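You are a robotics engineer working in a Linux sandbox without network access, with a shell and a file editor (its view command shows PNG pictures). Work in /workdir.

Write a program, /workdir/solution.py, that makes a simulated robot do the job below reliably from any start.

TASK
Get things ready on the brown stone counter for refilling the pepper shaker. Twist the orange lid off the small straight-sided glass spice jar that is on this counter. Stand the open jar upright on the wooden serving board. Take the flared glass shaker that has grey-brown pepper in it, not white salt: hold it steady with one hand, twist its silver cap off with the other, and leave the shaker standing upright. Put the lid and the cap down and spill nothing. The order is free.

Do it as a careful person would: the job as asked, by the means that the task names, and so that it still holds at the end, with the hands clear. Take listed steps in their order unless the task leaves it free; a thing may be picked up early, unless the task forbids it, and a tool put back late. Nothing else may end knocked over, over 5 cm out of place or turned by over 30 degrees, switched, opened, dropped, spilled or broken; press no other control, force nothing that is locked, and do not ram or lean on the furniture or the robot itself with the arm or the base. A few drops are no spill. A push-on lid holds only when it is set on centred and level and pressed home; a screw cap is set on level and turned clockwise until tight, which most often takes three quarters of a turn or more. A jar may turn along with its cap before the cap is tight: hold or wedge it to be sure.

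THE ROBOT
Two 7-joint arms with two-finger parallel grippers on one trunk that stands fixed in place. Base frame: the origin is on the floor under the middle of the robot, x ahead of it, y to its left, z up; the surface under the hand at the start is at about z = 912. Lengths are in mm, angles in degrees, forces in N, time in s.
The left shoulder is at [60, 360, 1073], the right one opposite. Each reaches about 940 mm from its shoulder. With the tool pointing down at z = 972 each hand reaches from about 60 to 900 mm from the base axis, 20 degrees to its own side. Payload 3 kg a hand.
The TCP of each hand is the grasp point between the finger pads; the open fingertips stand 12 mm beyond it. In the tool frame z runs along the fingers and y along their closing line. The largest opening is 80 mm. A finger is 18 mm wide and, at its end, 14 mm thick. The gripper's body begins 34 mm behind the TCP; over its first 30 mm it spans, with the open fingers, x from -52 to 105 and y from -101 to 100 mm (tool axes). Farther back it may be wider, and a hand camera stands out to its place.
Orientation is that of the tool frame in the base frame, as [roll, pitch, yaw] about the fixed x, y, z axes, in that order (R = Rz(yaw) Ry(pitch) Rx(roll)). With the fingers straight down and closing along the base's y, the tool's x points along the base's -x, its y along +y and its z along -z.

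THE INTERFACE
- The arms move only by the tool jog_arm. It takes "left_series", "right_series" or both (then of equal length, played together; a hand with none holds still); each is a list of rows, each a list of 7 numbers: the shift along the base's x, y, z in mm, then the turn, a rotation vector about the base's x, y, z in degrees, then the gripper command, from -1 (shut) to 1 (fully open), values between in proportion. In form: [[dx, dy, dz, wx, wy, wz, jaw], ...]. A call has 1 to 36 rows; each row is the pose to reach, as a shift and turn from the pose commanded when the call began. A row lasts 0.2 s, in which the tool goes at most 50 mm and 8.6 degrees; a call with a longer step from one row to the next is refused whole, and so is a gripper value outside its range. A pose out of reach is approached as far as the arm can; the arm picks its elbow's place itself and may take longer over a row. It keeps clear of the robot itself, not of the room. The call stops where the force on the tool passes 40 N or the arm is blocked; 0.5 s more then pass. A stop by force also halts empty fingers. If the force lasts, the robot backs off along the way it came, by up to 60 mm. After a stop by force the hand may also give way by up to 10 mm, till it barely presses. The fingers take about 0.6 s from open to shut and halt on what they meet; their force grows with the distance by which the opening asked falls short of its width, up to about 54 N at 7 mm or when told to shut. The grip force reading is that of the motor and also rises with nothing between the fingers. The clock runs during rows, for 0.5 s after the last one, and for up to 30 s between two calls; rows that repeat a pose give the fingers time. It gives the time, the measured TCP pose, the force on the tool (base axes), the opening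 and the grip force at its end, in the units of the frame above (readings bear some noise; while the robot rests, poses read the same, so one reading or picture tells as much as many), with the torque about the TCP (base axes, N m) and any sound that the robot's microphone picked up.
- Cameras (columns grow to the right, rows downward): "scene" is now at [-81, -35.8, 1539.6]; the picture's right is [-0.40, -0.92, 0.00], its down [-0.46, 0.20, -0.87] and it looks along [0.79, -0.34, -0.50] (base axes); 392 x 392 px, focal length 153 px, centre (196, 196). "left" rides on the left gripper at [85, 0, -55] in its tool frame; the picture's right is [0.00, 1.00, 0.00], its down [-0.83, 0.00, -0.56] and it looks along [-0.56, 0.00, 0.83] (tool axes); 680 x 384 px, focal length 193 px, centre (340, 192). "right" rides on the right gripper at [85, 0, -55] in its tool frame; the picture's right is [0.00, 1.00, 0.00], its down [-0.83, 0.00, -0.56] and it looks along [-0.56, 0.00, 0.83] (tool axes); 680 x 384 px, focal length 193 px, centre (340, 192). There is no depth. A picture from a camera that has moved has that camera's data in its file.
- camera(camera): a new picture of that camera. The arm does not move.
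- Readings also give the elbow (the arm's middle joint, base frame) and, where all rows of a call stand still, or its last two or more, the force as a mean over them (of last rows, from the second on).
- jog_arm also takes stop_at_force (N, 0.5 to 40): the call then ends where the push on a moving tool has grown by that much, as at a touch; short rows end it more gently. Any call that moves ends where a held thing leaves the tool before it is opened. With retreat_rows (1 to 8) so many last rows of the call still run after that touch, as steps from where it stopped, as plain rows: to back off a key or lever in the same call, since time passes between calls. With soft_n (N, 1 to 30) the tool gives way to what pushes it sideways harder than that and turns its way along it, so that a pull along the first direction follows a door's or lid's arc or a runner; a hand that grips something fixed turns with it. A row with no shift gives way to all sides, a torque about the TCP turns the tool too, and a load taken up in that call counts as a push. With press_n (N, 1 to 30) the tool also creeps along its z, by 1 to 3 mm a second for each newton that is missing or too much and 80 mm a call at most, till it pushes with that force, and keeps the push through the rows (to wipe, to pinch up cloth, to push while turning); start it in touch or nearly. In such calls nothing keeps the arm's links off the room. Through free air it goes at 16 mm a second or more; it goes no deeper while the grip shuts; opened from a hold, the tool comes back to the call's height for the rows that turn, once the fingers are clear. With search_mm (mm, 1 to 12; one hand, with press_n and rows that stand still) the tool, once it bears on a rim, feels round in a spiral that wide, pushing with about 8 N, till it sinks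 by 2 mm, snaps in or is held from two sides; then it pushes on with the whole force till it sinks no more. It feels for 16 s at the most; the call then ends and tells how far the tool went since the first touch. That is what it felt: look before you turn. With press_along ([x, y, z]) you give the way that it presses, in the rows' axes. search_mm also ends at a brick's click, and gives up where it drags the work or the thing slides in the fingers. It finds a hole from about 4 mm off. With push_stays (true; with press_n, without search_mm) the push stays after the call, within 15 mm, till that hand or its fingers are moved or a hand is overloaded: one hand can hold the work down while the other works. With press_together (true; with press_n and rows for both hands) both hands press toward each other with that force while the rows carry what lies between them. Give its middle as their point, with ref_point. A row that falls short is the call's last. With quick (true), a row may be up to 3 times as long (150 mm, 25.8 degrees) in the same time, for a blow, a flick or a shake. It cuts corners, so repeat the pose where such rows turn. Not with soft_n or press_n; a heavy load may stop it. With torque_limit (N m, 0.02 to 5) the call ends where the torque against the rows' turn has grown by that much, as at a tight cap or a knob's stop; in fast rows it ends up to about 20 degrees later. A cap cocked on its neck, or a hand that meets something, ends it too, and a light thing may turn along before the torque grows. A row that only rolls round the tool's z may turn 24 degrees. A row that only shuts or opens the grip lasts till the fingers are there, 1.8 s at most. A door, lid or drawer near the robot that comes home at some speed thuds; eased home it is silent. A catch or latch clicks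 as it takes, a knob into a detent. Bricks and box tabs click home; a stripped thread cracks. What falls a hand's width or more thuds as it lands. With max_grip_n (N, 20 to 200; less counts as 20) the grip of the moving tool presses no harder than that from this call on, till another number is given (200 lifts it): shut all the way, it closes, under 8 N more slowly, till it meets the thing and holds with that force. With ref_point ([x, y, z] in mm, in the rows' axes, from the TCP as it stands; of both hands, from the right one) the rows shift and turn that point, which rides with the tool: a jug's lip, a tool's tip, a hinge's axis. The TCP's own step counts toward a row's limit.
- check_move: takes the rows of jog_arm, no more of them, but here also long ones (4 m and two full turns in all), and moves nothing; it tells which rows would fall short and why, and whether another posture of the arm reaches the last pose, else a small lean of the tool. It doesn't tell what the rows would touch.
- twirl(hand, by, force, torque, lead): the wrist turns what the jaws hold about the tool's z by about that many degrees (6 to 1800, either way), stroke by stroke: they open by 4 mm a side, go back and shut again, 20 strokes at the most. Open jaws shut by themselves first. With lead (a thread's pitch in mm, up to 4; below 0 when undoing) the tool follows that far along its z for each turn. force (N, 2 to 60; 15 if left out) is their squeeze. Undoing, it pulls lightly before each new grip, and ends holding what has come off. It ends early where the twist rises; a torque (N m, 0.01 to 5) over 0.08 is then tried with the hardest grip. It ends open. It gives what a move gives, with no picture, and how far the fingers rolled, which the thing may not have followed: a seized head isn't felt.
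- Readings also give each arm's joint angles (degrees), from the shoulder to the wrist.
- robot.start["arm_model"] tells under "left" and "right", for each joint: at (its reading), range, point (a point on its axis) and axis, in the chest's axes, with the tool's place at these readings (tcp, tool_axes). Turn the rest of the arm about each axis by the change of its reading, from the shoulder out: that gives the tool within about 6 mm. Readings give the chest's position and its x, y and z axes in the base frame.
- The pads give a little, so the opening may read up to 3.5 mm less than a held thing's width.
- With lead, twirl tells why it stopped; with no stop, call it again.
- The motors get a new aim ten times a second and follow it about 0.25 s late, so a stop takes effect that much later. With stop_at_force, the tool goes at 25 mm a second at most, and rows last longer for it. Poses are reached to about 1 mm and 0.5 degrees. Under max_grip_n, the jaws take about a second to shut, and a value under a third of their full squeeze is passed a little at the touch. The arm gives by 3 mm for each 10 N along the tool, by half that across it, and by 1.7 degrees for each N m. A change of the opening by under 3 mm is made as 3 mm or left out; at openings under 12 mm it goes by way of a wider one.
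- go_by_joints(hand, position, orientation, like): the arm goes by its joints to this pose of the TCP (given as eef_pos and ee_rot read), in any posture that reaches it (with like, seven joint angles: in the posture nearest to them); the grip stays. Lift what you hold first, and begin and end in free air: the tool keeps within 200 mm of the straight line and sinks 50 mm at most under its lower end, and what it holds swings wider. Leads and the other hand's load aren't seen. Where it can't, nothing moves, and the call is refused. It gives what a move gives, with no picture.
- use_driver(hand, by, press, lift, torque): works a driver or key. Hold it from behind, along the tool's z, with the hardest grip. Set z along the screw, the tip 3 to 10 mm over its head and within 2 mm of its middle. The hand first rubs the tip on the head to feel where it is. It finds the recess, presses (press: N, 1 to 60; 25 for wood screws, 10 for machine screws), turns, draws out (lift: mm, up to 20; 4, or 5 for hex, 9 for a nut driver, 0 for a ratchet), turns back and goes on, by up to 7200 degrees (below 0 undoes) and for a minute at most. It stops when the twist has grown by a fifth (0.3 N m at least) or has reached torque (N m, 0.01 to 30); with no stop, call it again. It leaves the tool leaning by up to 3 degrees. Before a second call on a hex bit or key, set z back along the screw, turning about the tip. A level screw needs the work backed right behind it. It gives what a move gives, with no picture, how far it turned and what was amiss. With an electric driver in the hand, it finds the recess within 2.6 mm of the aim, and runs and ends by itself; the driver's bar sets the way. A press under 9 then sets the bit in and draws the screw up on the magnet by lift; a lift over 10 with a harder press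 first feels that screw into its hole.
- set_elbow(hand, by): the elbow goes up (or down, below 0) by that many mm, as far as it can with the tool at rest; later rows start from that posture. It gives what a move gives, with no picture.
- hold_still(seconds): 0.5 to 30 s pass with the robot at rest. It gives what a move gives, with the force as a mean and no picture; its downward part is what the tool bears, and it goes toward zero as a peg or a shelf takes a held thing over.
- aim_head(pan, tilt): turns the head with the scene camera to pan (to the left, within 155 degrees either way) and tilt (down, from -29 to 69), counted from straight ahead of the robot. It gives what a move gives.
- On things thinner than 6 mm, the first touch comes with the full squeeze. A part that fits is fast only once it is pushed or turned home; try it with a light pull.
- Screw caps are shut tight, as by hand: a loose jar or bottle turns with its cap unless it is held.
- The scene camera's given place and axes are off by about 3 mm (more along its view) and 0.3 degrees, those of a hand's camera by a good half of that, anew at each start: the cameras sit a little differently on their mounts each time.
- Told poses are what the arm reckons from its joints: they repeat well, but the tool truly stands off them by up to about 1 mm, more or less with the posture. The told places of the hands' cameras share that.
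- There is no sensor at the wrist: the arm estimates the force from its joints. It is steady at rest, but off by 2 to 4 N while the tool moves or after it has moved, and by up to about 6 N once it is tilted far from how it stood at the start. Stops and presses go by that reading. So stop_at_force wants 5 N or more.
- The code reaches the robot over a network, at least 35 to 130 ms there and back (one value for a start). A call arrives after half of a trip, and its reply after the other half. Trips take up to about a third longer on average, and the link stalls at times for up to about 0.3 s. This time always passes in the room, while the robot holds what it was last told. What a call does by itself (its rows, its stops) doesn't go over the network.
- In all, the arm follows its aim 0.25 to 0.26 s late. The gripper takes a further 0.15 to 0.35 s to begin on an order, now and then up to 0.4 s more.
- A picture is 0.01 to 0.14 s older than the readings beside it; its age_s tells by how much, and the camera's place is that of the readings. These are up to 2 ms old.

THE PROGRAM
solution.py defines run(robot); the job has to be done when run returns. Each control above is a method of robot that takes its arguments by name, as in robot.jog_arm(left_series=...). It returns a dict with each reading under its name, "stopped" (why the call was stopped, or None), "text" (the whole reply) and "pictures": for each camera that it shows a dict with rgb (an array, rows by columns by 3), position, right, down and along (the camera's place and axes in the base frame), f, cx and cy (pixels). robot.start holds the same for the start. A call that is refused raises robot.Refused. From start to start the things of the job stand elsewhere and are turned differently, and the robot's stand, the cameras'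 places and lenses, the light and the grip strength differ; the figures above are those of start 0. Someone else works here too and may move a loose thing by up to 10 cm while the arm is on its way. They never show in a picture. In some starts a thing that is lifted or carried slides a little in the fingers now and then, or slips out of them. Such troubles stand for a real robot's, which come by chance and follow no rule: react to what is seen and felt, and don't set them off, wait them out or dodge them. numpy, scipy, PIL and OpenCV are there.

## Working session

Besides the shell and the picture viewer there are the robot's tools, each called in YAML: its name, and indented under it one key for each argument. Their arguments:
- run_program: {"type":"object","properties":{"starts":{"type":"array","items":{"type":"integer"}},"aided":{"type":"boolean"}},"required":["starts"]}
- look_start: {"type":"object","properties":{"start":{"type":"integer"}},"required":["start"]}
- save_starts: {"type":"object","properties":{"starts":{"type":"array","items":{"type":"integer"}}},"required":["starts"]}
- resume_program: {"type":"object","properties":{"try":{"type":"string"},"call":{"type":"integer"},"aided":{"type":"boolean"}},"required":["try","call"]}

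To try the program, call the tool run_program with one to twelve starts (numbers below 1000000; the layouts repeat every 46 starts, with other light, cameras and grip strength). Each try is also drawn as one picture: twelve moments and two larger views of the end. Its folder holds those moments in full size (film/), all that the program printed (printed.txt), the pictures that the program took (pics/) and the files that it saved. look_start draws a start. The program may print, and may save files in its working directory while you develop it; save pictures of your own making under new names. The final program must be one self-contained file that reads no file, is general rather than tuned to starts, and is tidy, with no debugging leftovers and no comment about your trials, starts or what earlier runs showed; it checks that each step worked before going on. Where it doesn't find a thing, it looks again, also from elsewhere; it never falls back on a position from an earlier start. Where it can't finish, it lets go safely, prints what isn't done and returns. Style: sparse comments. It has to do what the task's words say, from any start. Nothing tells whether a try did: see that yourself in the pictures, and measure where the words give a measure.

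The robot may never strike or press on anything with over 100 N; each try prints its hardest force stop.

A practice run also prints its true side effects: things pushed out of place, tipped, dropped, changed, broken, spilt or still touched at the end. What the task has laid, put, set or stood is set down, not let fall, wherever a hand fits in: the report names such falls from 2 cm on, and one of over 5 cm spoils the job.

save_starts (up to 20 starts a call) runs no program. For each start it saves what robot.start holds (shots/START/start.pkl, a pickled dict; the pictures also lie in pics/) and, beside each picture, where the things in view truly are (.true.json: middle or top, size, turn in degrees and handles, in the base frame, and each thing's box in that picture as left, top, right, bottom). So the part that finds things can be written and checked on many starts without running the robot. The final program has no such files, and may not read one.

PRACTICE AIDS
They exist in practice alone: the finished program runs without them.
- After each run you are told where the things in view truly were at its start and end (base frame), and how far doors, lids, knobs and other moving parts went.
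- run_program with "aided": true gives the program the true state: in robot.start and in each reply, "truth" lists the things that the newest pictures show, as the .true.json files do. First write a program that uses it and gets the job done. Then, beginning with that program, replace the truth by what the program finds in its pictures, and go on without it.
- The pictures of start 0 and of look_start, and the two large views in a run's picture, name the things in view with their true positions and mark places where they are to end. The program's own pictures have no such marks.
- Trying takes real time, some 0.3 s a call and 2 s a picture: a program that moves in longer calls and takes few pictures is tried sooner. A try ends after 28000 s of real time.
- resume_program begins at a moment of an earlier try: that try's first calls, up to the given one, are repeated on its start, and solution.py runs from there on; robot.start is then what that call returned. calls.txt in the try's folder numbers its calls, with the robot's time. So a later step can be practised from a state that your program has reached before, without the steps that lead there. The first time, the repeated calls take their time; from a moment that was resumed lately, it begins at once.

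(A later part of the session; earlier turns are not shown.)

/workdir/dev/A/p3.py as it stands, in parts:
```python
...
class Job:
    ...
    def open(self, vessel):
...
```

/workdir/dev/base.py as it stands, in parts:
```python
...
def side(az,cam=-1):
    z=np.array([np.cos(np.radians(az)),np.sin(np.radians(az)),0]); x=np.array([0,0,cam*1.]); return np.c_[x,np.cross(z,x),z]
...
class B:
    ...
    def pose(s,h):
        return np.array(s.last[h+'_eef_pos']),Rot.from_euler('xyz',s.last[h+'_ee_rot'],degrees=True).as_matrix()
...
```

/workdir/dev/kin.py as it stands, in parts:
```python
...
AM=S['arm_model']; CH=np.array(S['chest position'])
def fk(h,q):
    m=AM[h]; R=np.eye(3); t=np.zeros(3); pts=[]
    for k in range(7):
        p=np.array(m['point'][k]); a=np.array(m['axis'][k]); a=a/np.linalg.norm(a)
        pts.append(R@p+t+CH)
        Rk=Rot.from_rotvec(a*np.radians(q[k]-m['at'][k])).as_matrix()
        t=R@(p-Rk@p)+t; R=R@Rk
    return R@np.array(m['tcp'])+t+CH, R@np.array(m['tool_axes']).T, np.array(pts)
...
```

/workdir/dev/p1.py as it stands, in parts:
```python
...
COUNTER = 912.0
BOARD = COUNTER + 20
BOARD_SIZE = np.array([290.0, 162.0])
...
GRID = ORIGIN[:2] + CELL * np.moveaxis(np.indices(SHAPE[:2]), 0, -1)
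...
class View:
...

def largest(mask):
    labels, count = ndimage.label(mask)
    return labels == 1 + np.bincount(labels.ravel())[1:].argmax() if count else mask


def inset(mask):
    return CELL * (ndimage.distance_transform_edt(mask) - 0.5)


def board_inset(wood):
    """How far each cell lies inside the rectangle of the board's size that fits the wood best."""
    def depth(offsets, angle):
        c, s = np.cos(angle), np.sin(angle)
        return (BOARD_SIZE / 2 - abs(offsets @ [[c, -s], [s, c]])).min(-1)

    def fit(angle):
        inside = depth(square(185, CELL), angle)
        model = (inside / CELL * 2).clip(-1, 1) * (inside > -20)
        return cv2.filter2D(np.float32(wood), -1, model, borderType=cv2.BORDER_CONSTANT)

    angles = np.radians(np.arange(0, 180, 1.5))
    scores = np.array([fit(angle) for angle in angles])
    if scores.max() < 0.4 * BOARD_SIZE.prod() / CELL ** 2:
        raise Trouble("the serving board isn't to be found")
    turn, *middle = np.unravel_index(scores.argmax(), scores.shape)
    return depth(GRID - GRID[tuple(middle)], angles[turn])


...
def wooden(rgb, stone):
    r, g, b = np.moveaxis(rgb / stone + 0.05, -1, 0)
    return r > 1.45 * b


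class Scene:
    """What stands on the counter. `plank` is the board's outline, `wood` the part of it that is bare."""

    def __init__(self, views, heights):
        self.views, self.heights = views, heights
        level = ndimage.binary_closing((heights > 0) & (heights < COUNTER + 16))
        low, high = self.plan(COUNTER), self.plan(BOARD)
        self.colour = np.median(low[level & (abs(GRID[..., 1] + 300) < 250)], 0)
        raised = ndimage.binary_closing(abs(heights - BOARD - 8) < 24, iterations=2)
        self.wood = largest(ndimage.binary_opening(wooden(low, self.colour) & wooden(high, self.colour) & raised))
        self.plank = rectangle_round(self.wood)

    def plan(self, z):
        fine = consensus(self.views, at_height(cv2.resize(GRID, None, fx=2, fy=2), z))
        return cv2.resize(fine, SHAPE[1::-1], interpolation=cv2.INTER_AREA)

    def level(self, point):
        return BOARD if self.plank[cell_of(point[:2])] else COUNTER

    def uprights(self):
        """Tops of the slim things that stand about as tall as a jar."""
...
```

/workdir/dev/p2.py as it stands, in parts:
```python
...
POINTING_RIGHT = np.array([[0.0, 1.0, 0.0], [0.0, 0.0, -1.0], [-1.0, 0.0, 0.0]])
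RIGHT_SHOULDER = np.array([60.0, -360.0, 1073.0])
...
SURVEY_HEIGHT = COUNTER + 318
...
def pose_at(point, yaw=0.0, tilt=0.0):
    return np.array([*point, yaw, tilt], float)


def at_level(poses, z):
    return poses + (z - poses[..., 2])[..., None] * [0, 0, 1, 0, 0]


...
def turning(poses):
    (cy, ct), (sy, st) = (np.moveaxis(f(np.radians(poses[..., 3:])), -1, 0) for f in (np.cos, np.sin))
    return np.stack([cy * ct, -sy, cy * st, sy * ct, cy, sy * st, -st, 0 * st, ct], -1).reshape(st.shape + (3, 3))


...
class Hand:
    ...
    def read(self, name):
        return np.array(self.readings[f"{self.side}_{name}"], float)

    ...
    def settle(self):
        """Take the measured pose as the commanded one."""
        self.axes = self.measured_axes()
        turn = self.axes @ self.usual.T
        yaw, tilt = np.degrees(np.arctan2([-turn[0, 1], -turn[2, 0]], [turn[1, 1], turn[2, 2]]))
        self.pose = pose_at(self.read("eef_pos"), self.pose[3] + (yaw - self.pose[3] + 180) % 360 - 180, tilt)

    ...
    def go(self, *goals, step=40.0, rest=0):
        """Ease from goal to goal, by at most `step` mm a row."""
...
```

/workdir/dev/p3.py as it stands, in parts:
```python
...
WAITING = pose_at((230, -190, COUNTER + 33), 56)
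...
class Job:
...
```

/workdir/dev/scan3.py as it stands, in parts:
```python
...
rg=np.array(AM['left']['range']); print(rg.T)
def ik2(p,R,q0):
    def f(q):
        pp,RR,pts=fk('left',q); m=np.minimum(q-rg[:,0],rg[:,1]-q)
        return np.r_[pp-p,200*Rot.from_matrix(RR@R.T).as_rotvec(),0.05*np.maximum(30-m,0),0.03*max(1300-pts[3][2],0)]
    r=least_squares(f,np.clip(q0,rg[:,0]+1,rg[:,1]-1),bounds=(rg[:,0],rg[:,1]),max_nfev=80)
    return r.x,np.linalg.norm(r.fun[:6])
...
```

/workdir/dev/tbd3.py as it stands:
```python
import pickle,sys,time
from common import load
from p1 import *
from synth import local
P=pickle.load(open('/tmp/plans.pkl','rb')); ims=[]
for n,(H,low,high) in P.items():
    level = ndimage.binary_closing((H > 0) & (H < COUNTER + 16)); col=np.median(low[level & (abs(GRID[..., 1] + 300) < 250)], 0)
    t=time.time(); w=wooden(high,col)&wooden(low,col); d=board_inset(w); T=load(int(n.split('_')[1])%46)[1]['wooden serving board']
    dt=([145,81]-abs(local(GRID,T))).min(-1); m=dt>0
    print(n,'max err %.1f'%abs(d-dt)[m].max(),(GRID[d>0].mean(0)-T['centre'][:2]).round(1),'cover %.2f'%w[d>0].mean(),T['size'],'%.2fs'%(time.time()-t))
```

```bash
cd /workdir/dev; cut -c1-210 ../runs/018_start0/log.txt | head -150
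```

```text
   TRUTH 1 spice jar [ 490. -143.  962.    0.]
   TRUTH 1 wooden serving board [ 691. -285.  922.    0.]
   TRUTH 1 pepper shaker [ 551. -270.  961.    0.]
1 t 1.8 R [369.1, -389.2, 1228.6] yaw 0 w 79.9 g 0.1 F [-0.1, 0.1, -0.1] swing -26 | w 79.9  
2 t 3.4 R [399.9, -480.0, 1230.3] yaw 0 w 79.9 g 0.2 F [0.3, 1.2, 1.1] swing -57 | w 79.9  
3 t 9.9 L [330.2, -60.3, 1169.6] yaw 152 w 79.9 g 0.0 F [1.9, 2.2, 1.0] q [  43  -29   20  151 -135   38 -208] | w 79.9  
4 t 13.6 L [230.2, -190.1, 945.3] yaw 131 w 79.9 g 0.0 F [1.3, 1.3, 0.0] q [ -35  -35  122  135 -112   54 -189] | w 79.9  
== survey
   corner [ 322.5 -482.5] {'pepper shaker': array([ 554.2, -271.3, 1014.4]), 'spice jar': array([ 491.4, -145. , 1015. ])}
   whereabouts None  0.0s
   whereabouts None  0.0s
   choose_hold (([ 369.4, -207.5, 945. ,  61.8,  0. ]), np.float64(14.086313962393692))  0.5s
   choose_hold (([ 369.4, -207.5, 945. ,  61.8,  0. ]), np.float64(19.93055199036133))  0.4s
== attend
   whereabouts [ 491.4 -145. 1015. ]  0.0s
   choose_hold (([ 369.4, -207.5, 945. ,  61.8,  0. ]), np.float64(14.086313962393692))  0.4s
== shift spice jar
== pick spice jar
   choose_grasp [ 491.4 -145.  992.  50.   0. ] room 28 0.0s
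72 t 84.5 R [491.6, -145.3, 1059.9] yaw 50 w 79.9 g 0.2 F [-0.5, -1.1, 1.1] swing -8 | w 79.9  
73 t 85.6 R [491.7, -145.4, 1060.1] yaw 50 w 79.9 g 0.0 F [-0.5, -1.1, 1.2] swing -8 | w 79.9  
   locate (([ 489.8, -144.2, 1015. ]), 0.8585005402565002) spice jar moved 1.8 0.1s
75 t 87.0 R [489.4, -145.0, 1041.2] yaw 50 w 79.9 g 0.2 F [0.6, -0.2, 1.2] swing -8 | w 79.9  
   locate (([ 489.8, -143.8, 1015. ]), 0.8749350309371948) spice jar moved 0.4 0.1s
77 t 87.9 R [489.9, -143.9, 1032.9] yaw 50 w 79.9 g 0.1 F [-0.7, -0.3, 1.6] swing -8 | w 79.9  
78 t 90.3 R [490.1, -143.8, 991.7] yaw 50 w 79.9 g 0.0 F [0.7, 0.3, 1.2] swing -5 | w 79.9  
79 t 92.4 R [490.1, -143.9, 991.7] yaw 50 w 41.5 g 53.8 F [0.6, 0.6, 1.2] swing -4 | w 79.9  
   way [[490, -144, 999, 50, 0], [369, -208, 999, 45, 0]] room 28 0.0s
== carry
   TRUTH 80 spice jar [ 490. -144.  970.    0.]
   TRUTH 80 lid [ 491. -144. 1015.    0.]
80 t 96.3 R [490.1, -143.9, 999.8] yaw 50 w 41.5 g 53.8 F [0.1, -0.7, -1.7] swing -5 | w 79.9  
   TRUTH 81 spice jar [ 430. -175.  969.    1.]
   TRUTH 81 lid [ 430. -176. 1014.    1.]
81 t 99.7 R [429.4, -175.7, 999.0] yaw 48 w 41.5 g 54.1 F [1.7, 0.2, -1.3] swing -18 | w 79.9  
   TRUTH 82 spice jar [ 370. -207.  969.    1.]
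   TRUTH 82 lid [ 370. -207. 1014.    1.]
82 t 103.1 R [369.7, -207.7, 999.3] yaw 45 w 41.5 g 53.7 F [1.1, 0.5, -0.9] swing -25 | w 79.9  
== set_down
   TRUTH 83 spice jar [ 370. -207.  962.    1.]
   TRUTH 83 lid [ 370. -207. 1007.    1.]
83 t 105.8 R [370.0, -207.5, 991.8] yaw 45 w 41.5 g 53.9 F [1.8, 0.5, 2.3] swing -24 | w 79.9 STOP stopped in row 11 (right hand): the force on the tool changed by as much as was asked; the 
84 t 107.4 R [370.0, -207.5, 991.8] yaw 45 w 61.5 g 0.1 F [1.7, 0.5, 2.1] swing -24 | w 79.9  
85 t 109.8 R [369.1, -207.6, 1043.0] yaw 45 w 61.5 g 0.1 F [0.4, 0.9, -1.6] swing -27 | w 79.9  
86 t 111.4 R [369.1, -207.6, 1042.9] yaw 45 w 79.6 g 0.1 F [0.4, 0.9, -1.6] swing -27 | w 79.9  
   locate (([ 369.2, -208.3, 1015. ]), 0.8763455748558044) spice jar moved 1.1 0.1s
== steady
88 t 113.9 R [368.3, -208.6, 1060.2] yaw 66 w 79.6 g 0.0 F [0.6, 0.1, 0.3] swing -42 | w 79.9  
89 t 114.9 R [368.7, -208.2, 1045.0] yaw 66 w 79.6 g 0.1 F [-0.2, -0.5, 1.9] swing -40 | w 79.9  
   locate (([ 369.6, -208.3, 1015. ]), 0.8794665336608887) spice jar moved 0.4 0.1s
91 t 119.4 R [368.6, -208.0, 1044.8] yaw -24 w 79.6 g 0.0 F [0.4, -0.1, 0.5] swing 22 | w 79.9  
   locate (([ 369.6, -207.1, 1015. ]), 0.8648322820663452) spice jar moved 1.3 0.0s
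   measure [ 370.1 -207.4 1014.2]  0.2s
93 t 121.3 L [327.2, -184.7, 945.4] yaw 144 w 79.9 g 0.1 F [0.8, 1.1, 0.2] q [ -46  -40  121  130 -117   48 -185] | w 79.6  
94 t 123.9 L [370.0, -207.3, 945.6] yaw 137 w 79.9 g 0.0 F [-0.1, 2.8, -0.9] q [ -53  -45  122  123 -119   44 -183] | w 79.6  
95 t 125.7 L [369.9, -207.4, 945.5] yaw 149 w 41.8 g 53.5 F [0.3, 1.9, -1.1] q [ -54  -44  122  123 -119   45 -184] | w 79.6  
== unscrew
96 t 130.6 R [368.6, -208.0, 1045.1] yaw 66 w 79.6 g 0.0 F [0.7, -0.5, -0.1] swing -42 | w 41.8  
   locate (([ 369.6, -208.3, 1015. ]), 0.8658844232559204) spice jar moved 0.4 0.1s
98 t 135.2 R [368.7, -208.0, 1045.1] yaw -24 w 79.6 g 0.0 F [0.3, -0.1, 0.8] swing 21 | w 41.8  
   locate (([ 369.2, -207.1, 1015. ]), 0.8776049613952637) spice jar moved 1.2 0.1s
   measure [ 370. -207.5 1014.1]  0.2s
   choose_spot [ 455. -330.  927.5  75.   0. ] room 28 0.3s
   way [[370, -207, 1040, 136, 0], [414, -250, 1040, 135, 0], [402, -322, 934, 90, 0], [455, -330, 934, 75, 0]] room 20 0.0s
100 t 150.3 R [368.7, -208.0, 1045.1] yaw -24 w 53.7 g 0.0 F [0.4, -0.1, 0.9] swing 21 | w 41.8  
101 t 151.3 R [368.8, -207.2, 1011.5] yaw -24 w 53.7 g 0.1 F [0.2, -0.7, 1.3] swing 20 | w 41.8  
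102 t 153.4 R [369.3, -207.3, 1011.7] yaw -24 w 38.1 g 54.1 F [0.6, 0.1, 1.9] swing 20 | w 41.8  
103 t 160.6 R [369.3, -207.2, 1013.5] yaw 136 w 38.1 g 54.2 F [0.9, -1.2, 0.7] swing -81 | w 41.8  
104 t 162.0 R [369.3, -207.2, 1013.5] yaw 136 w 54.1 g 0.0 F [1.0, -1.2, 0.7] swing -81 | w 41.8  
105 t 168.9 R [369.3, -208.0, 1012.7] yaw -24 w 54.1 g 0.0 F [0.8, 0.3, 0.2] swing 24 | w 41.8  
106 t 170.7 R [369.4, -207.7, 1012.7] yaw -24 w 38.1 g 53.3 F [1.1, 0.8, 0.1] swing 23 | w 41.8  
   TRUTH 107 lid [ 369. -207. 1010.    0.]
107 t 177.9 R [369.1, -207.4, 1014.1] yaw 136 w 38.1 g 53.8 F [0.0, 0.0, 1.0] swing -82 | w 41.8  
   TRUTH 108 lid [ 369. -207. 1015.    0.]
108 t 179.1 R [369.0, -207.4, 1019.1] yaw 136 w 38.1 g 53.8 F [0.4, 0.3, -0.3] swing -83 | w 41.8  
   TRUTH 109 lid [ 369. -207. 1035.    0.]
109 t 180.9 R [369.0, -207.2, 1039.2] yaw 136 w 38.1 g 53.9 F [-0.2, 0.0, -0.5] swing -85 | w 41.8  
== shift lid
== carry
110 t 181.7 R [369.1, -207.2, 1039.1] yaw 136 w 38.1 g 54.0 F [-0.2, 0.0, -0.5] swing -85 | w 41.8  
   TRUTH 111 lid [ 414. -250. 1035.    0.]
111 t 184.8 R [414.1, -250.4, 1039.4] yaw 135 w 38.1 g 54.2 F [0.6, 1.5, 0.4] swing -93 | w 41.8  
   TRUTH 112 lid [ 407. -286.  983.    0.]
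112 t 188.4 R [407.3, -286.3, 987.2] yaw 112 w 38.1 g 53.6 F [0.2, 0.5, 1.4] swing -86 | w 41.8  
   TRUTH 113 lid [ 401. -323.  930.    0.]
113 t 192.0 R [401.2, -322.5, 934.1] yaw 90 w 37.7 g 52.5 F [0.1, 0.5, 0.5] swing -70 | w 41.8  
   TRUTH 114 lid [ 454. -330.  930.    0.]
114 t 195.0 R [454.0, -330.0, 934.4] yaw 75 w 37.7 g 52.8 F [-0.8, 0.2, 1.8] swing -45 | w 41.8  
== set_down
   TRUTH 115 lid [ 455. -330.  921.    0.]
115 t 197.9 R [454.8, -330.2, 925.7] yaw 75 w 37.7 g 52.4 F [-0.3, -0.1, 2.1] swing -41 | w 41.8 STOP stopped in row 12 (right hand): the force on the tool changed by as much as was asked; the 
116 t 199.1 R [454.8, -330.2, 925.7] yaw 75 w 57.8 g 0.0 F [-0.1, -0.1, 1.8] swing -41 | w 41.8  
117 t 200.9 R [454.4, -330.5, 957.4] yaw 75 w 57.8 g 0.1 F [0.9, -0.3, -0.2] swing -53 | w 41.8  
118 t 202.8 R [454.5, -330.4, 957.4] yaw 75 w 79.9 g 0.1 F [0.8, -0.2, -0.2] swing -53 | w 41.8  
   locate (([ 454.8, -332.2, 930. ]), 0.8252915143966675) lid moved 2.0 0.1s
== take_over open spice jar
   choose_spot [ 640. -175. 1012. -60.  0.] room 28 0.1s
   choose_grasp [ 370. -207.5 992.  -30.   0. ] room 23 0.0s
120 t 209.9 R [369.4, -206.8, 1059.6] yaw -30 w 79.9 g 0.1 F [1.3, -1.0, 0.1] swing 27 | w 41.8  
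121 t 211.5 R [369.4, -206.8, 1059.5] yaw -30 w 55.8 g 0.1 F [1.2, -1.0, 0.0] swing 27 | w 41.8  
122 t 214.9 R [369.8, -206.9, 991.9] yaw -30 w 55.8 g 0.0 F [-0.2, 1.0, 2.0] swing 25 | w 41.8  
123 t 216.5 R [369.7, -207.1, 991.8] yaw -30 w 42.2 g 53.6 F [-0.4, 0.6, 1.8] swing 25 | w 41.8  
124 t 218.2 L [369.9, -207.2, 945.4] yaw 148 w 79.9 g 0.0 F [0.8, 1.8, -0.8] q [ -53  -44  122  123 -119   45 -184] | w 42.2  
125 t 221.2 L [229.7, -190.0, 945.5] yaw 168 w 79.9 g 0.1 F [1.4, 1.1, 0.0] q [ -34  -36  121  135 -112   53 -188] | w 42.2  
== shift open spice jar
   choose_spot [ 645. -170. 1012. -30.  0.] room 28 0.0s
   way [[370, -207, 999, -30, 0], [558, -154, 999, -30, 0], [570, -154, 1028, -30, 0], [645, -170, 1028, -30, 0]] room 20 0.0s
== carry
   TRUTH 126 spice jar [ 369. -207.  969.    0.]
126 t 225.5 R [369.5, -207.0, 998.3] yaw -30 w 42.2 g 53.6 F [-0.4, -0.3, -1.1] swing 25 | w 79.9  
   TRUTH 127 spice jar [ 432. -189.  969.    0.]
127 t 228.9 R [432.3, -189.2, 999.1] yaw -30 w 42.2 g 53.7 F [0.2, -1.7, -0.7] swing 16 | w 79.9  
   TRUTH 128 spice jar [ 494. -172.  969.    0.]
128 t 232.2 R [494.6, -171.6, 998.5] yaw -30 w 42.2 g 53.3 F [-0.1, -1.0, 0.0] swing 6 | w 79.9  
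   TRUTH 129 spice jar [ 557. -154.  969.    0.]
129 t 235.6 R [557.5, -154.5, 998.9] yaw -30 w 41.8 g 52.4 F [-0.6, -0.1, -0.7] swing -3 | w 79.9  
   TRUTH 130 spice jar [ 570. -154.  997.    0.]
130 t 237.6 R [570.0, -153.9, 1027.2] yaw -30 w 41.8 g 52.4 F [-0.9, -0.1, -1.2] swing -2 | w 79.9  
   TRUTH 131 spice jar [ 644. -170.  998.    0.]
131 t 241.4 R [644.3, -170.6, 1027.8] yaw -30 w 41.8 g 52.7 F [-1.1, 0.1, 0.0] swing -7 | w 79.9  
== set_down
   TRUTH 132 spice jar [ 645. -170.  982.    0.]
132 t 246.0 R [644.9, -170.5, 1012.1] yaw -30 w 41.8 g 52.9 F [0.4, 0.1, 1.8] swing -7 | w 79.9 STOP stopped in row 20 (right hand): the force on the tool changed by as much as was asked; the 
133 t 247.6 R [644.9, -170.5, 1012.1] yaw -30 w 61.5 g 0.0 F [0.4, 0.1, 1.9] swing -7 | w 79.9  
134 t 250.0 R [644.7, -169.8, 1059.7] yaw -30 w 61.5 g 0.2 F [0.1, -0.2, -0.5] swing -6 | w 79.9  
135 t 251.4 R [644.7, -169.8, 1059.7] yaw -30 w 79.6 g 0.0 F [0.2, -0.1, -0.5] swing -6 | w 79.9  
137 t 253.6 R [644.7, -169.6, 1059.6] yaw -65 w 79.6 g 0.1 F [-0.3, 0.4, 0.2] swing -4 | w 79.9  
139 t 257.3 R [644.7, -169.8, 1059.6] yaw 5 w 79.6 g 0.0 F [-0.1, -0.1, 0.0] swing -9 | w 79.9  
141 t 259.4 R [644.8, -170.2, 1059.7] yaw -30 w 79.6 g 0.0 F [0.3, -0.7, 0.4] swing -5 | w 79.9  
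   locate (([ 645.3, -170.5, 1032. ]), 0.24076704680919647) open spice jar moved 0.4 0.1s
== survey
   corner [ 322.5 -482.5] {'open spice jar': array([ 645.3, -170.5, 1032. ]), 'lid': array([ 454.8, -332.2,  930. ]), 'pepper shaker': array([ 553.8, -272. , 1014.4])}
   whereabouts [ 648.3 -170. 1012. ]  0.1s
   whereabouts None  0.0s
   choose_hold (([ 369.4, -207.5, 945. ,  61.8,  0. ]), np.float64(19.915562516726546))  0.5s
== attend
   whereabouts [ 648.3 -170. 1012. ]  0.1s
== shift open spice jar
== pick open spice jar
   choose_grasp [ 648.3 -170.  992.  20.  -30. ] room 10 0.0s
210 t 319.0 R [647.9, -169.4, 1059.4] yaw 20 w 79.6 g 0.0 F [0.7, -1.2, 2.8] swing 5 | w 79.9  
211 t 320.2 R [647.6, -169.9, 1058.0] yaw 20 w 79.6 g 0.2 F [1.4, -0.5, 2.7] swing 6 | w 79.9  
213 t 322.5 R [648.6, -169.4, 1057.8] yaw -15 w 79.6 g 0.0 F [0.7, -0.9, 1.0] swing 12 | w 79.9  
215 t 326.2 R [647.7, -169.8, 1058.1] yaw 55 w 79.6 g 0.0 F [0.7, 1.7, 1.3] swing 2 | w 79.9  
217 t 328.2 R [648.0, -169.4, 1058.0] yaw 20 w 79.6 g 0.1 F [2.2, -0.3, 2.4] swing 4 | w 79.9  
   locate (([ 644.3, -168. , 1012. ]), 0.13038381934165955) open spice jar moved 4.5 0.1s
== search open spice jar
== survey
   corner [ 322.5 -482.5] {'open spice jar': array([ 648.3, -170. , 1012. ]), 'lid': array([ 454.8, -332.2,  930. ]), 'pepper shaker': array([ 553.2, -272.5, 1014.4])}
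   whereabouts [ 649.5 -168.8 1012. ]  0.1s
```

```bash
cd /workdir/dev; cut -c1-230 ../runs/018_start0/log.txt | grep -v "TRUTH\|locate\|whereab" | sed -n '112,290p' | awk '{ if ($0 ~ /^[0-9]/) { s=$0; sub(/ w [0-9.]+ g .* swing/, " swing", s); print s } else print }' | cut -c1-150
```

```text
   TROUBLE in attend there is no room for the hand at the open spice jar
== let_go
286 t 386.0 R [468.0, -455.1, 1239.4] yaw -0 swing -203 | w 79.9  
287 t 387.1 R [468.1, -455.1, 1239.4] yaw -0 swing -203 | w 79.9  
== survey
   corner [ 322.5 -482.5] {'open spice jar': array([ 648.3, -170. , 1012. ]), 'lid': array([ 454.8, -332.2,  930. ]), 'pepper shaker': array([ 553.5, 
   choose_hold (([ 369.4, -207.5, 945. ,  61.8,  0. ]), np.float64(19.89475545542865))  0.4s
== attend
   choose_hold (([ 369.4, -207.5, 945. ,  61.8,  0. ]), np.float64(19.89475545542865))  0.4s
== shift pepper shaker
== pick pepper shaker
   choose_grasp [ 553.5 -272.4 1010.  10.   0. ] room 28 0.0s
356 t 446.8 R [553.1, -271.7, 1060.0] yaw 10 swing -134 | w 79.9  
357 t 448.0 R [553.1, -271.9, 1060.1] yaw 10 swing -134 | w 79.9  
359 t 449.3 R [551.4, -269.9, 1040.2] yaw 10 swing -129 | w 79.9  
361 t 450.2 R [550.9, -269.7, 1032.1] yaw 10 swing -132 | w 79.9  
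362 t 451.8 R [551.0, -269.6, 1010.4] yaw 10 swing -126 | w 79.9  
363 t 453.8 R [551.0, -269.6, 1010.2] yaw 10 swing -126 | w 79.9  
   way [[551, -270, 1017, 10, 0], [369, -208, 1017, 15, 0]] room 28 0.0s
== carry
364 t 458.5 R [551.1, -269.7, 1016.3] yaw 10 swing -127 | w 79.9  
365 t 461.6 R [490.6, -248.6, 1016.9] yaw 12 swing -152 | w 79.9  
366 t 464.8 R [429.8, -228.4, 1016.3] yaw 13 swing -172 | w 79.9  
367 t 468.0 R [368.8, -207.0, 1016.8] yaw 15 swing -177 | w 79.9  
== set_down
368 t 470.3 R [368.8, -206.9, 1010.0] yaw 15 swing -175 | w 79.9 STOP stopped in row 9 (right hand): the force on the tool changed by as much as was a
369 t 471.5 R [368.8, -206.7, 1010.1] yaw 15 swing -174 | w 79.9  
370 t 473.2 R [369.1, -207.1, 1042.5] yaw 15 swing -176 | w 79.9  
371 t 474.8 R [369.1, -207.1, 1042.4] yaw 15 swing -176 | w 79.9  
== steady
373 t 478.5 R [369.2, -207.7, 1060.1] yaw 66 swing -227 | w 79.9  
374 t 479.5 R [369.4, -207.5, 1044.4] yaw 66 swing -226 | w 79.9  
376 t 484.0 R [369.3, -207.2, 1044.7] yaw -24 swing -141 | w 79.9  
   measure [ 370. -206.9 1013.4]  0.1s
378 t 485.9 L [327.2, -183.6, 945.7] yaw -3 w 79.9 g 0.0 F [1.0, 2.0, -0.6] q [ -45  -41  120  130 -116   48 -185] | w 79.9  
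379 t 488.4 L [369.5, -207.0, 945.9] yaw 3 w 79.9 g 0.0 F [0.4, 1.6, 0.0] q [ -53  -44  122  123 -119   44 -183] | w 79.9  
380 t 490.2 L [369.5, -207.0, 946.0] yaw -2 w 55.8 g 53.8 F [0.3, 1.4, 0.1] q [ -53  -44  122  123 -119   44 -183] | w 79.9  
== unscrew
381 t 495.1 R [369.5, -207.2, 1044.5] yaw 66 swing -228 | w 55.8  
383 t 499.6 R [369.3, -207.1, 1044.6] yaw -24 swing -142 | w 55.8  
   measure [ 369.7 -206.8 1013.6]  0.1s
   choose_spot [ 515. -165.  924.5 135.   0. ] room 28 0.2s
   way [[370, -207, 1036, 136, 0], [414, -250, 1036, 135, 0], [515, -165, 932, 135, 0]] room 15 0.0s
385 t 506.4 R [369.3, -207.1, 1044.6] yaw -24 swing -142 | w 55.8  
386 t 507.4 R [370.1, -207.6, 1010.9] yaw -24 swing -139 | w 55.8  
387 t 509.0 R [370.1, -207.4, 1011.0] yaw -24 swing -138 | w 55.8  
388 t 516.2 R [369.5, -206.4, 1012.7] yaw 136 swing -273 | w 55.8  
389 t 517.8 R [370.2, -206.7, 1012.8] yaw 136 swing -273 | w 55.8  
390 t 524.7 R [369.6, -206.7, 1012.5] yaw -24 swing -137 | w 55.8  
391 t 526.8 R [369.6, -206.9, 1012.3] yaw -24 swing -137 | w 55.8  
392 t 534.0 R [369.6, -206.8, 1013.6] yaw 136 swing -272 | w 55.8  
393 t 535.2 R [369.8, -207.3, 1018.6] yaw 136 swing -274 | w 55.8  
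394 t 536.8 R [370.1, -207.4, 1036.5] yaw 136 swing -272 | w 55.8  
== shift cap
== carry
395 t 537.5 R [370.1, -207.3, 1036.5] yaw 136 swing -272 | w 55.8  
396 t 540.7 R [414.0, -250.1, 1036.2] yaw 135 swing -280 | w 55.8  
397 t 544.7 R [464.6, -208.2, 984.2] yaw 135 swing -268 | w 55.8  
398 t 548.7 R [515.1, -164.8, 931.9] yaw 135 swing -255 | w 55.8  
== set_down
399 t 551.4 R [515.0, -165.1, 924.3] yaw 135 swing -255 | w 55.8 STOP stopped in row 11 (right hand): the force on the tool changed by as much as was 
400 t 552.6 R [514.9, -165.1, 924.4] yaw 135 swing -255 | w 55.8  
401 t 554.4 R [515.4, -165.3, 955.1] yaw 135 swing -252 | w 55.8  
402 t 556.0 R [515.4, -165.3, 955.1] yaw 135 swing -252 | w 55.8  
== take_over open pepper shaker
   choose_grasp [ 369.7 -206.8 1004.   0.   0. ] room 28 0.0s
404 t 564.1 R [370.0, -207.2, 1059.6] yaw -0 swing -176 | w 55.8  
405 t 565.7 R [370.0, -207.1, 1059.6] yaw -0 swing -176 | w 55.8  
406 t 568.7 R [370.0, -206.8, 1004.2] yaw -0 swing -166 | w 55.8  
407 t 570.8 R [370.0, -206.7, 1004.2] yaw -0 swing -166 | w 55.8  
408 t 572.4 L [369.2, -207.0, 945.9] yaw 165 w 79.9 g 0.1 F [1.2, 1.8, -0.5] q [ -53  -45  122  123 -119   45 -183] | w 34.3  
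409 t 575.3 L [228.9, -190.1, 945.8] yaw 173 w 79.9 g 0.0 F [1.6, 1.0, -1.6] q [ -34  -36  121  135 -112   53 -188] | w 34.3  
== shift open pepper shaker
   choose_spot [ 540. -270. 1004.  0.  0.] room 28 0.2s
   way [[370, -207, 1011, 0, 0], [540, -270, 1011, 0, 0]] room 28 0.0s
== carry
410 t 580.6 R [369.9, -207.0, 1010.9] yaw -0 swing -167 | w 79.9  
411 t 583.8 R [426.9, -228.1, 1010.9] yaw -0 swing -166 | w 79.9  
412 t 587.1 R [484.1, -249.4, 1011.0] yaw -0 swing -149 | w 79.9  
413 t 590.3 R [540.3, -269.8, 1011.3] yaw -0 swing -127 | w 79.9  
== set_down
414 t 592.8 R [540.2, -270.1, 1004.2] yaw -0 swing -124 | w 79.9 STOP stopped in row 10 (right hand): the force on the tool changed by as much as was 
415 t 594.2 R [540.2, -270.1, 1004.2] yaw -0 swing -124 | w 79.9  
416 t 596.2 R [540.2, -270.7, 1039.4] yaw -0 swing -131 | w 79.9  
417 t 597.8 R [540.2, -270.7, 1039.3] yaw -0 swing -130 | w 79.9  
419 t 600.0 R [540.5, -270.4, 1039.7] yaw -35 swing -97 | w 79.9  
421 t 603.9 R [540.2, -270.2, 1039.9] yaw 35 swing -165 | w 79.9  
423 t 605.9 R [540.7, -270.0, 1039.7] yaw -0 swing -130 | w 79.9  
== survey
   corner [ 322.5 -482.5] {'open spice jar': array([ 648.8, -169.3, 1012. ]), 'lid': array([ 454.8, -332.2,  930. ]), 'open pepper shaker': array([ 53
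== attend
== shift open spice jar
== pick open spice jar
   choose_grasp [ 650.4 -170.7 992.  -40.   0. ] room 28 0.0s
492 t 664.8 R [650.7, -171.3, 1060.1] yaw -40 swing -164 | w 79.9  
493 t 666.0 R [650.5, -171.1, 1057.9] yaw -40 swing -164 | w 79.9  
495 t 668.2 R [650.4, -171.0, 1057.8] yaw -5 swing -183 | w 79.9  
497 t 670.3 R [650.5, -170.6, 1057.8] yaw -40 swing -163 | w 79.9  
498 t 671.5 R [643.5, -169.3, 1038.1] yaw -40 swing -171 | w 79.9  
500 t 673.8 R [643.6, -169.2, 1037.6] yaw -5 swing -186 | w 79.9  
502 t 675.9 R [643.3, -169.4, 1037.7] yaw -40 swing -169 | w 79.9  
503 t 676.7 R [644.9, -166.9, 1030.1] yaw -40 swing -170 | w 79.9  
504 t 679.1 R [645.3, -166.7, 997.9] yaw -40 swing -174 | w 79.9 STOP stopped in row 8 (right hand): the force on the tool changed by as much as was a
505 t 681.1 R [644.4, -167.6, 1059.9] yaw -40 swing -163 | w 79.9  
== search open spice jar
== survey
   corner [ 322.5 -482.5] {'open spice jar': array([ 650.4, -170.7, 1012. ]), 'lid': array([ 454.8, -332.2,  930. ]), 'open pepper shaker': array([ 54
== pick open spice jar
   choose_grasp [ 653.1 -169.6 992.  20.  -30. ] room 4 0.0s
574 t 733.0 R [653.0, -170.1, 1059.5] yaw 19 swing -280 | w 79.9  
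575 t 734.2 R [652.9, -170.4, 1057.5] yaw 19 swing -280 | w 79.9  
577 t 736.5 R [652.5, -170.0, 1057.9] yaw -15 swing -246 | w 79.9  
579 t 740.1 R [652.8, -170.5, 1057.5] yaw 55 swing -290 | w 79.9  ['the right forearm leant on something, up to 6 N']
581 t 742.2 R [652.9, -170.1, 1057.5] yaw 20 swing -274 | w 79.9  
== search open spice jar
== survey
   corner [ 322.5 -482.5] {'open spice jar': array([ 650.4, -170.7, 1012. ]), 'lid': array([ 454.8, -332.2,  930. ]), 'open pepper shaker': array([ 54
== pick open spice jar
   choose_grasp [ 648.7 -172.1 992.   0.  -30. ] room 7 0.0s
650 t 797.8 R [648.5, -172.4, 1059.0] yaw -0 swing -265 | w 79.9  
651 t 799.0 R [648.5, -172.4, 1057.5] yaw -0 swing -265 | w 79.9  
653 t 801.2 R [648.6, -172.0, 1057.3] yaw -36 swing -220 | w 79.9  
655 t 804.9 R [648.9, -172.4, 1057.4] yaw 35 swing -289 | w 79.9  
657 t 807.0 R [648.4, -172.0, 1057.1] yaw -0 swing -265 | w 79.9  
== search open spice jar
== survey
   corner [ 322.5 -482.5] {'open spice jar': array([ 650.4, -170.7, 1012. ]), 'lid': array([ 454.8, -332.2,  930. ]), 'open pepper shaker': array([ 54
== pick open spice jar
   choose_grasp [ 648.8 -170.5 992.  70.  -30. ] room 12 0.0s
   way [[486, -464, 1240, 0, -25], [649, -170, 1060, 70, -30]] room 13 0.0s
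726 t 862.1 R [648.6, -170.3, 1059.2] yaw 70 swing -289 | w 79.9  
727 t 863.3 R [648.6, -170.2, 1057.8] yaw 70 swing -289 | w 79.9  
729 t 865.6 R [648.9, -170.6, 1057.9] yaw 35 swing -282 | w 79.9  
731 t 867.6 R [648.5, -170.5, 1057.5] yaw 70 swing -289 | w 79.9  
== search open spice jar
== survey
   way [[649, -170, 1060, 70, -30], [414, -74, 1230, 0, 0]] room 13 0.0s
   corner [ 322.5 -482.5] {'open spice jar': array([ 650.4, -170.7, 1012. ]), 'lid': array([ 454.8, -332.2,  930. ]), 'open pepper shaker': array([ 54
== pick open spice jar
   TROUBLE in choose_grasp there is no room for the hand at the open spice jar
   TROUBLE in pick there is no room for the hand at the open spice jar
   TROUBLE in shift there is no room for the hand at the open spice jar
   TROUBLE in attend there is no room for the hand at the open spice jar
== let_go
800 t 919.9 R [468.6, -455.4, 1239.7] yaw -0 swing -307 | w 79.9  
801 t 921.0 R [468.6, -455.4, 1239.7] yaw -0 swing -307 | w 79.9  
== survey
   corner [ 322.5 -482.5] {'open spice jar': array([ 650.4, -170.7, 1012. ]), 'lid': array([ 454.8, -332.2,  930. ]), 'open pepper shaker': array([ 54
== attend
== shift open spice jar
== pick open spice jar
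   choose_grasp [ 650. -171.3 992.   0.  -30. ] room 4 0.0s
870 t 975.1 R [649.8, -171.7, 1059.6] yaw -0 swing -264 | w 79.9  
871 t 976.2 R [650.1, -171.9, 1057.7] yaw -0 swing -264 | w 79.9  
873 t 978.5 R [649.9, -171.8, 1058.0] yaw -35 swing -219 | w 79.9  
875 t 982.2 R [649.7, -171.7, 1057.7] yaw 35 swing -290 | w 79.9  
877 t 984.2 R [650.6, -171.9, 1057.6] yaw -1 swing -265 | w 79.9  
== search open spice jar
== survey
   corner [ 322.5 -482.5] {'open spice jar': array([ 650. , -171.3, 1012. ]), 'lid': array([ 454.8, -332.2,  930. ]), 'open pepper shaker': array([ 54
== pick open spice jar
   choose_grasp [ 649. -170.5 992.   0.  -30. ] room 6 0.0s
946 t 1044.6 R [649.3, -170.9, 1059.4] yaw -0 swing -265 | w 79.9  
947 t 1045.8 R [648.9, -171.4, 1057.1] yaw -0 swing -265 | w 79.9  
949 t 1048.0 R [648.8, -172.1, 1057.5] yaw -36 swing -220 | w 79.9  
951 t 1051.7 R [648.9, -171.1, 1058.0] yaw 34 swing -290 | w 79.9  
953 t 1053.9 R [648.7, -171.1, 1057.5] yaw -0 swing -265 | w 79.9  
== search open spice jar
== survey
   corner [ 322.5 -482.5] {'open spice jar': array([ 650. , -171.3, 1012. ]), 'lid': array([ 454.8, -332.2,  930. ]), 'open pepper shaker': array([ 54
== pick open spice jar
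   choose_grasp [ 650.3 -170.7 992.  -70.  30. ] room 12 0.0s
   way [[468, -456, 1240, 0, -25], [650, -171, 1060, -70, 30]] room 3 0.0s
1022 t 1110.5 R [649.9, -171.3, 1059.5] yaw -70 swing -245 | w 79.9  
1023 t 1111.7 R [650.0, -171.3, 1057.8] yaw -70 swing -246 | w 79.9  
1025 t 1112.5 R [650.0, -171.3, 1057.9] yaw -70 swing -246 | w 79.9  
1026 t 1113.8 R [643.7, -168.5, 1037.7] yaw -70 swing -246 | w 79.9  
1028 t 1114.6 R [643.7, -168.4, 1037.7] yaw -70 swing -246 | w 79.9  
1029 t 1115.4 R [645.0, -168.2, 1029.4] yaw -70 swing -247 | w 79.9  
```

```bash
cd /workdir/dev; head -12 ../runs/018_start3/log.txt | cut -c1-600; cat scan3.py; python -c "
from kin import *
print(AM['left']['range'])"
```

```text
   TRUTH 1 spice jar [ 573. -162.  962.    0.]
   TRUTH 1 wooden serving board [ 654. -365.  922.    0.]
   TRUTH 1 pepper shaker [ 650. -617.  961.    0.]
1 t 1.8 R [433.9, -542.9, 1274.9] yaw 0 w 80.0 g 0.0 F [0.0, 0.0, 0.0] swing -9 | w 80.0  
2 t 3.5 R [399.9, -479.9, 1230.5] yaw -0 w 80.0 g 0.1 F [1.5, -1.1, 1.2] swing 0 | w 80.0  
3 t 10.3 L [330.0, -59.7, 1170.1] yaw -53 w 80.0 g 0.1 F [-2.5, 0.4, -0.6] q [  43  -29   19  151 -135   38 -208] | w 80.0  
4 t 13.2 L [327.2, -64.9, 1164.7] yaw 166 w 80.0 g 0.0 F [-3.8, 0.1, -2.2] q [ -17  -78   64  145  -90   -5 -207] | w 80.0  ["left hand out of reach, approached as far as the arm can: row 11 (row 11: the arm would meet the robot's body; short by 2.0 mm and 5.0 degrees)"]
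from kin import *
np.set_printoptions(precision=0,suppress=True,linewidth=220)
rg=np.array(AM['left']['range']); print(rg.T)
def ik2(p,R,q0):
    def f(q):
        pp,RR,pts=fk('left',q); m=np.minimum(q-rg[:,0],rg[:,1]-q)
        return np.r_[pp-p,200*Rot.from_matrix(RR@R.T).as_rotvec(),0.05*np.maximum(30-m,0),0.03*max(1300-pts[3][2],0)]
    r=least_squares(f,np.clip(q0,rg[:,0]+1,rg[:,1]-1),bounds=(rg[:,0],rg[:,1]),max_nfev=80)
    return r.x,np.linalg.norm(r.fun[:6])
for x in(365,415,465,515):
 for y in(-130,-190,-250,-310,-370):
  o=[]
  for az in(-20,-25,-30,-35,-40,-45):
    q,e=ik2(np.array([x,y,942.]),side(az),np.array([42,28,32,130,-138,80,-205.])); m=np.minimum(q-rg[:,0],rg[:,1]-q)
    o.append('%d: %2.0f(q%d)%s'%(az,m.min(),m.argmin()+1,' ' if e<1 else '!'))
    if az==-35: qq=q; P=fk('left',q)[2]
  print(x,y,*o,qq,P[3],P[4])
[[-164.0, 164.0], [-99.0, 99.0], [-164.0, 164.0], [6.0, 174.0], [-164.0, 164.0], [-33.0, 179.0], [-209.0, 119.0]]
```

```bash
cd /workdir/dev; cat > scan5.py <<'EOF'
exec(open('scan3.py').read().split('for x in')[0])
for P in [(330,-60,1170),(330,-120,1170),(330,-190,1170),(280,-190,1170),(280,-190,1130),(230,-190,1130),(230,-190,1085),(400,-100,1170),(400,0,1170),(400,100,1170),(230,-190,945)]:
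  o=[]
  for az in(-20,-34,-45,-55,-65):
    q,e=ik2(np.array(P,float),side(az),np.array([-35,-35,122,135,-112,54,-189.])); m=np.minimum(q-rg[:,0],rg[:,1]-q)
    o.append('%d: %2.0f(q%d)%s'%(az,m.min(),m.argmin()+1,' ' if e<1 else '!'))
    if az==-45: qq=q; Q=fk('left',q)[2]
  print(P,*o,qq,Q[3],Q[4])
EOF
python scan5.py
```

```text
[[-164.  -99. -164.    6. -164.  -33. -209.]
 [ 164.   99.  164.  174.  164.  179.  119.]]
(330, -60, 1170) -20:  0(q3)! -34:  0(q3)! -45:  0(q3)! -55:  0(q5)! -65:  0(q5)! [-104.   30.  164.  152. -154.   39. -209.] [  61.  450. 1387.] [ 216.  118. 1245.]
(330, -120, 1170) -20:  0(q7)! -34:  0(q3)! -45:  0(q7)! -55:  0(q5)  -65:  0(q5)! [-100.   19.  164.  144. -150.   41. -209.] [  78.  393. 1397.] [ 216.   58. 1245.]
(330, -190, 1170) -20:  0(q7)! -34: 25(q7)  -45:  0(q3)! -55:  4(q5)  -65:  0(q7)! [ -96.    8.  164.  132. -145.   42. -209.] [  87.  327. 1397.] [ 217.  -11. 1244.]
(280, -190, 1170) -20:  0(q7)! -34: 14(q7)  -45:  0(q3)! -55:  0(q7)  -65:  0(q5)! [ -91.   11.  164.  137. -143.   47. -209.] [  83.  340. 1398.] [ 176.   -5. 1234.]
(280, -190, 1130) -20:  0(q7)! -34: 17(q7)  -45:  0(q3)! -55:  7(q5)  -65:  0(q5)! [ -90.    7.  164.  138. -141.   50. -209.] [  82.  321. 1396.] [ 167.  -11. 1203.]
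(230, -190, 1130) -20:  0(q7)! -34:  7(q7)  -45: 30(q7)  -55: 14(q5)  -65:  0(q5)  [  -4.  -45.   77.  134. -133.   22. -179.] [-143.  264. 1310.] [  83.  -45. 1218.]
(230, -190, 1085) -20:  0(q7)! -34: 12(q7)  -45: 30(q7)  -55: 15(q5)  -65:  0(q5)! [  -7.  -42.   84.  136. -132.   29. -179.] [-131.  253. 1315.] [  83.  -45. 1173.]
(400, -100, 1170) -20:  0(q3)! -34:  0(q3)! -45:  2(q7)  -55:  0(q5)! -65:  0(q5)! [ -89.   19.  145.  140. -160.   38. -207.] [ 109.  396. 1394.] [ 282.   74. 1249.]
(400, 0, 1170) -20:  0(q3)! -34:  0(q3)! -45:  0(q5)! -55:  0(q5)! -65:  0(q5)! [-103.   34.  150.  151. -164.   34. -209.] [  73.  483. 1375.] [ 276.  170. 1252.]
(400, 100, 1170) -20:  0(q3)! -34:  0(q5)  -45:  0(q5)! -55:  0(q5)! -65:  0(q5)! [-121.   47.  157.  159. -164.   24. -209.] [  -5.  531. 1343.] [ 258.  251. 1262.]
(230, -190, 945) -20:  7(q7)  -34: 21(q7)  -45: 34(q7)  -55: 20(q5)  -65:  6(q5)  [ -31.  -38.  116.  138. -129.   50. -175.] [ -93.  182. 1300.] [  78.  -49. 1033.]
```

```bash
cd /workdir/dev; python - <<'EOF'
s=open('p1.py').read()
a=s.index('class Scene:'); b=s.index('    def plan(self, z):')
s=s[:a]+'''class Scene:
    """What stands on the counter. `plank` is the board's outline, `wood` the part of it that is bare."""

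    def __init__(self, views, heights):
        self.views, self.heights = views, heights
        level = ndimage.binary_closing((heights > 0) & (heights < COUNTER + 16))
        low, high = self.plan(COUNTER), self.plan(BOARD)
        self.colour = np.median(low[level & (abs(GRID[..., 1] + 300) < 250)], 0)
        wood = ndimage.binary_opening(wooden(low, self.colour) & wooden(high, self.colour))
        self.plank = board_outline(wood)
        self.wood = wood & self.plank

'''+s[b:]
s=s.replace('def board_inset(wood):\n    """How far each cell lies inside the rectangle of the board\'s size that fits the wood best."""','def board_outline(wood):\n    """The rectangle of the board\'s size that fits the wood best."""')
s=s.replace("return depth(GRID - GRID[tuple(middle)], angles[turn])","return depth(GRID - GRID[tuple(middle)], angles[turn]) > 0").replace("< 0.4 * BOARD_SIZE","< 0.3 * BOARD_SIZE")
a=s.index('def largest(mask)'); b=s.index('def inset(mask)')
s=s[:a]+s[b:]
open('p1.py','w').write(s)
EOF
grep -n "largest\|rectangle_round" p*.py
cat > e_ready.py <<'EOF'

def run(robot):
    def sw(r):
        e = np.array(r['right_elbow']) - RIGHT_SHOULDER; w = np.array(r['right_eef_pos']) - RIGHT_SHOULDER
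        return round((w[0] * e[1] - w[1] * e[0]) / np.hypot(*w[:2]))
    j = Job(robot); R, L = j.right, j.left
    R.go(at_level(R.pose, max(R.pose[2], SURVEY_HEIGHT)), pose_at((400, -480, SURVEY_HEIGHT)))
    j.readings.update(robot.go_by_joints(hand="left", position=[280, -190, 1160], orientation=[0, 90, 48], like=[-15, -40, 90, 135, -130, 30, -185]))
    L.settle(); q = lambda: np.round(j.readings['left_joint angles']).astype(int).tolist()
    print(L.pose.round(), q())
    L.go(pose_at((230, -190, 1100), 48)); a = q(); L.go(WAITING); print(a, q())
    if R.read('eef_pos')[0] and robot.start['right_eef_pos'][1] > -420:
        out = []
        for p in [(414, -74, 1230, 0, 0), (414, -400, 1230, 0, 0), (414, -700, 1230, 0, 0), (400, -455, 1230, 0, 0), (488, -455, 1230, 0, 0), (488, -70, 1230, 0, 0), (468, -120, 1240, 0, -25), (468, -300, 1240, 0, -25), (468, -455, 1240, 0, -25)]:
            R.go(np.array(p, float)); out.append(sw(j.readings))
        print(out, np.round(j.readings['right_joint angles']))
        r = robot.set_elbow(hand='right', by=-100); print(sw(r), r['right_eef_pos'], r['right_elbow'])
        r = robot.set_elbow(hand='right', by=300); print(sw(r), r['right_eef_pos'], r['right_elbow'], r['clock'], r['text'][:200])
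EOF
python - <<'EOF'
import numpy as np
exec(open('/workdir/dev/p1.py').read()+open('/workdir/dev/p2.py').read())
for yaw in (56,48):
    axes = turning(pose_at((0,0,0),yaw)) @ POINTING_RIGHT
    print(np.degrees(np.arctan2(-axes[0, 1], axes[1, 1])))
EOF
```

```text
-34.0
-42.0
```

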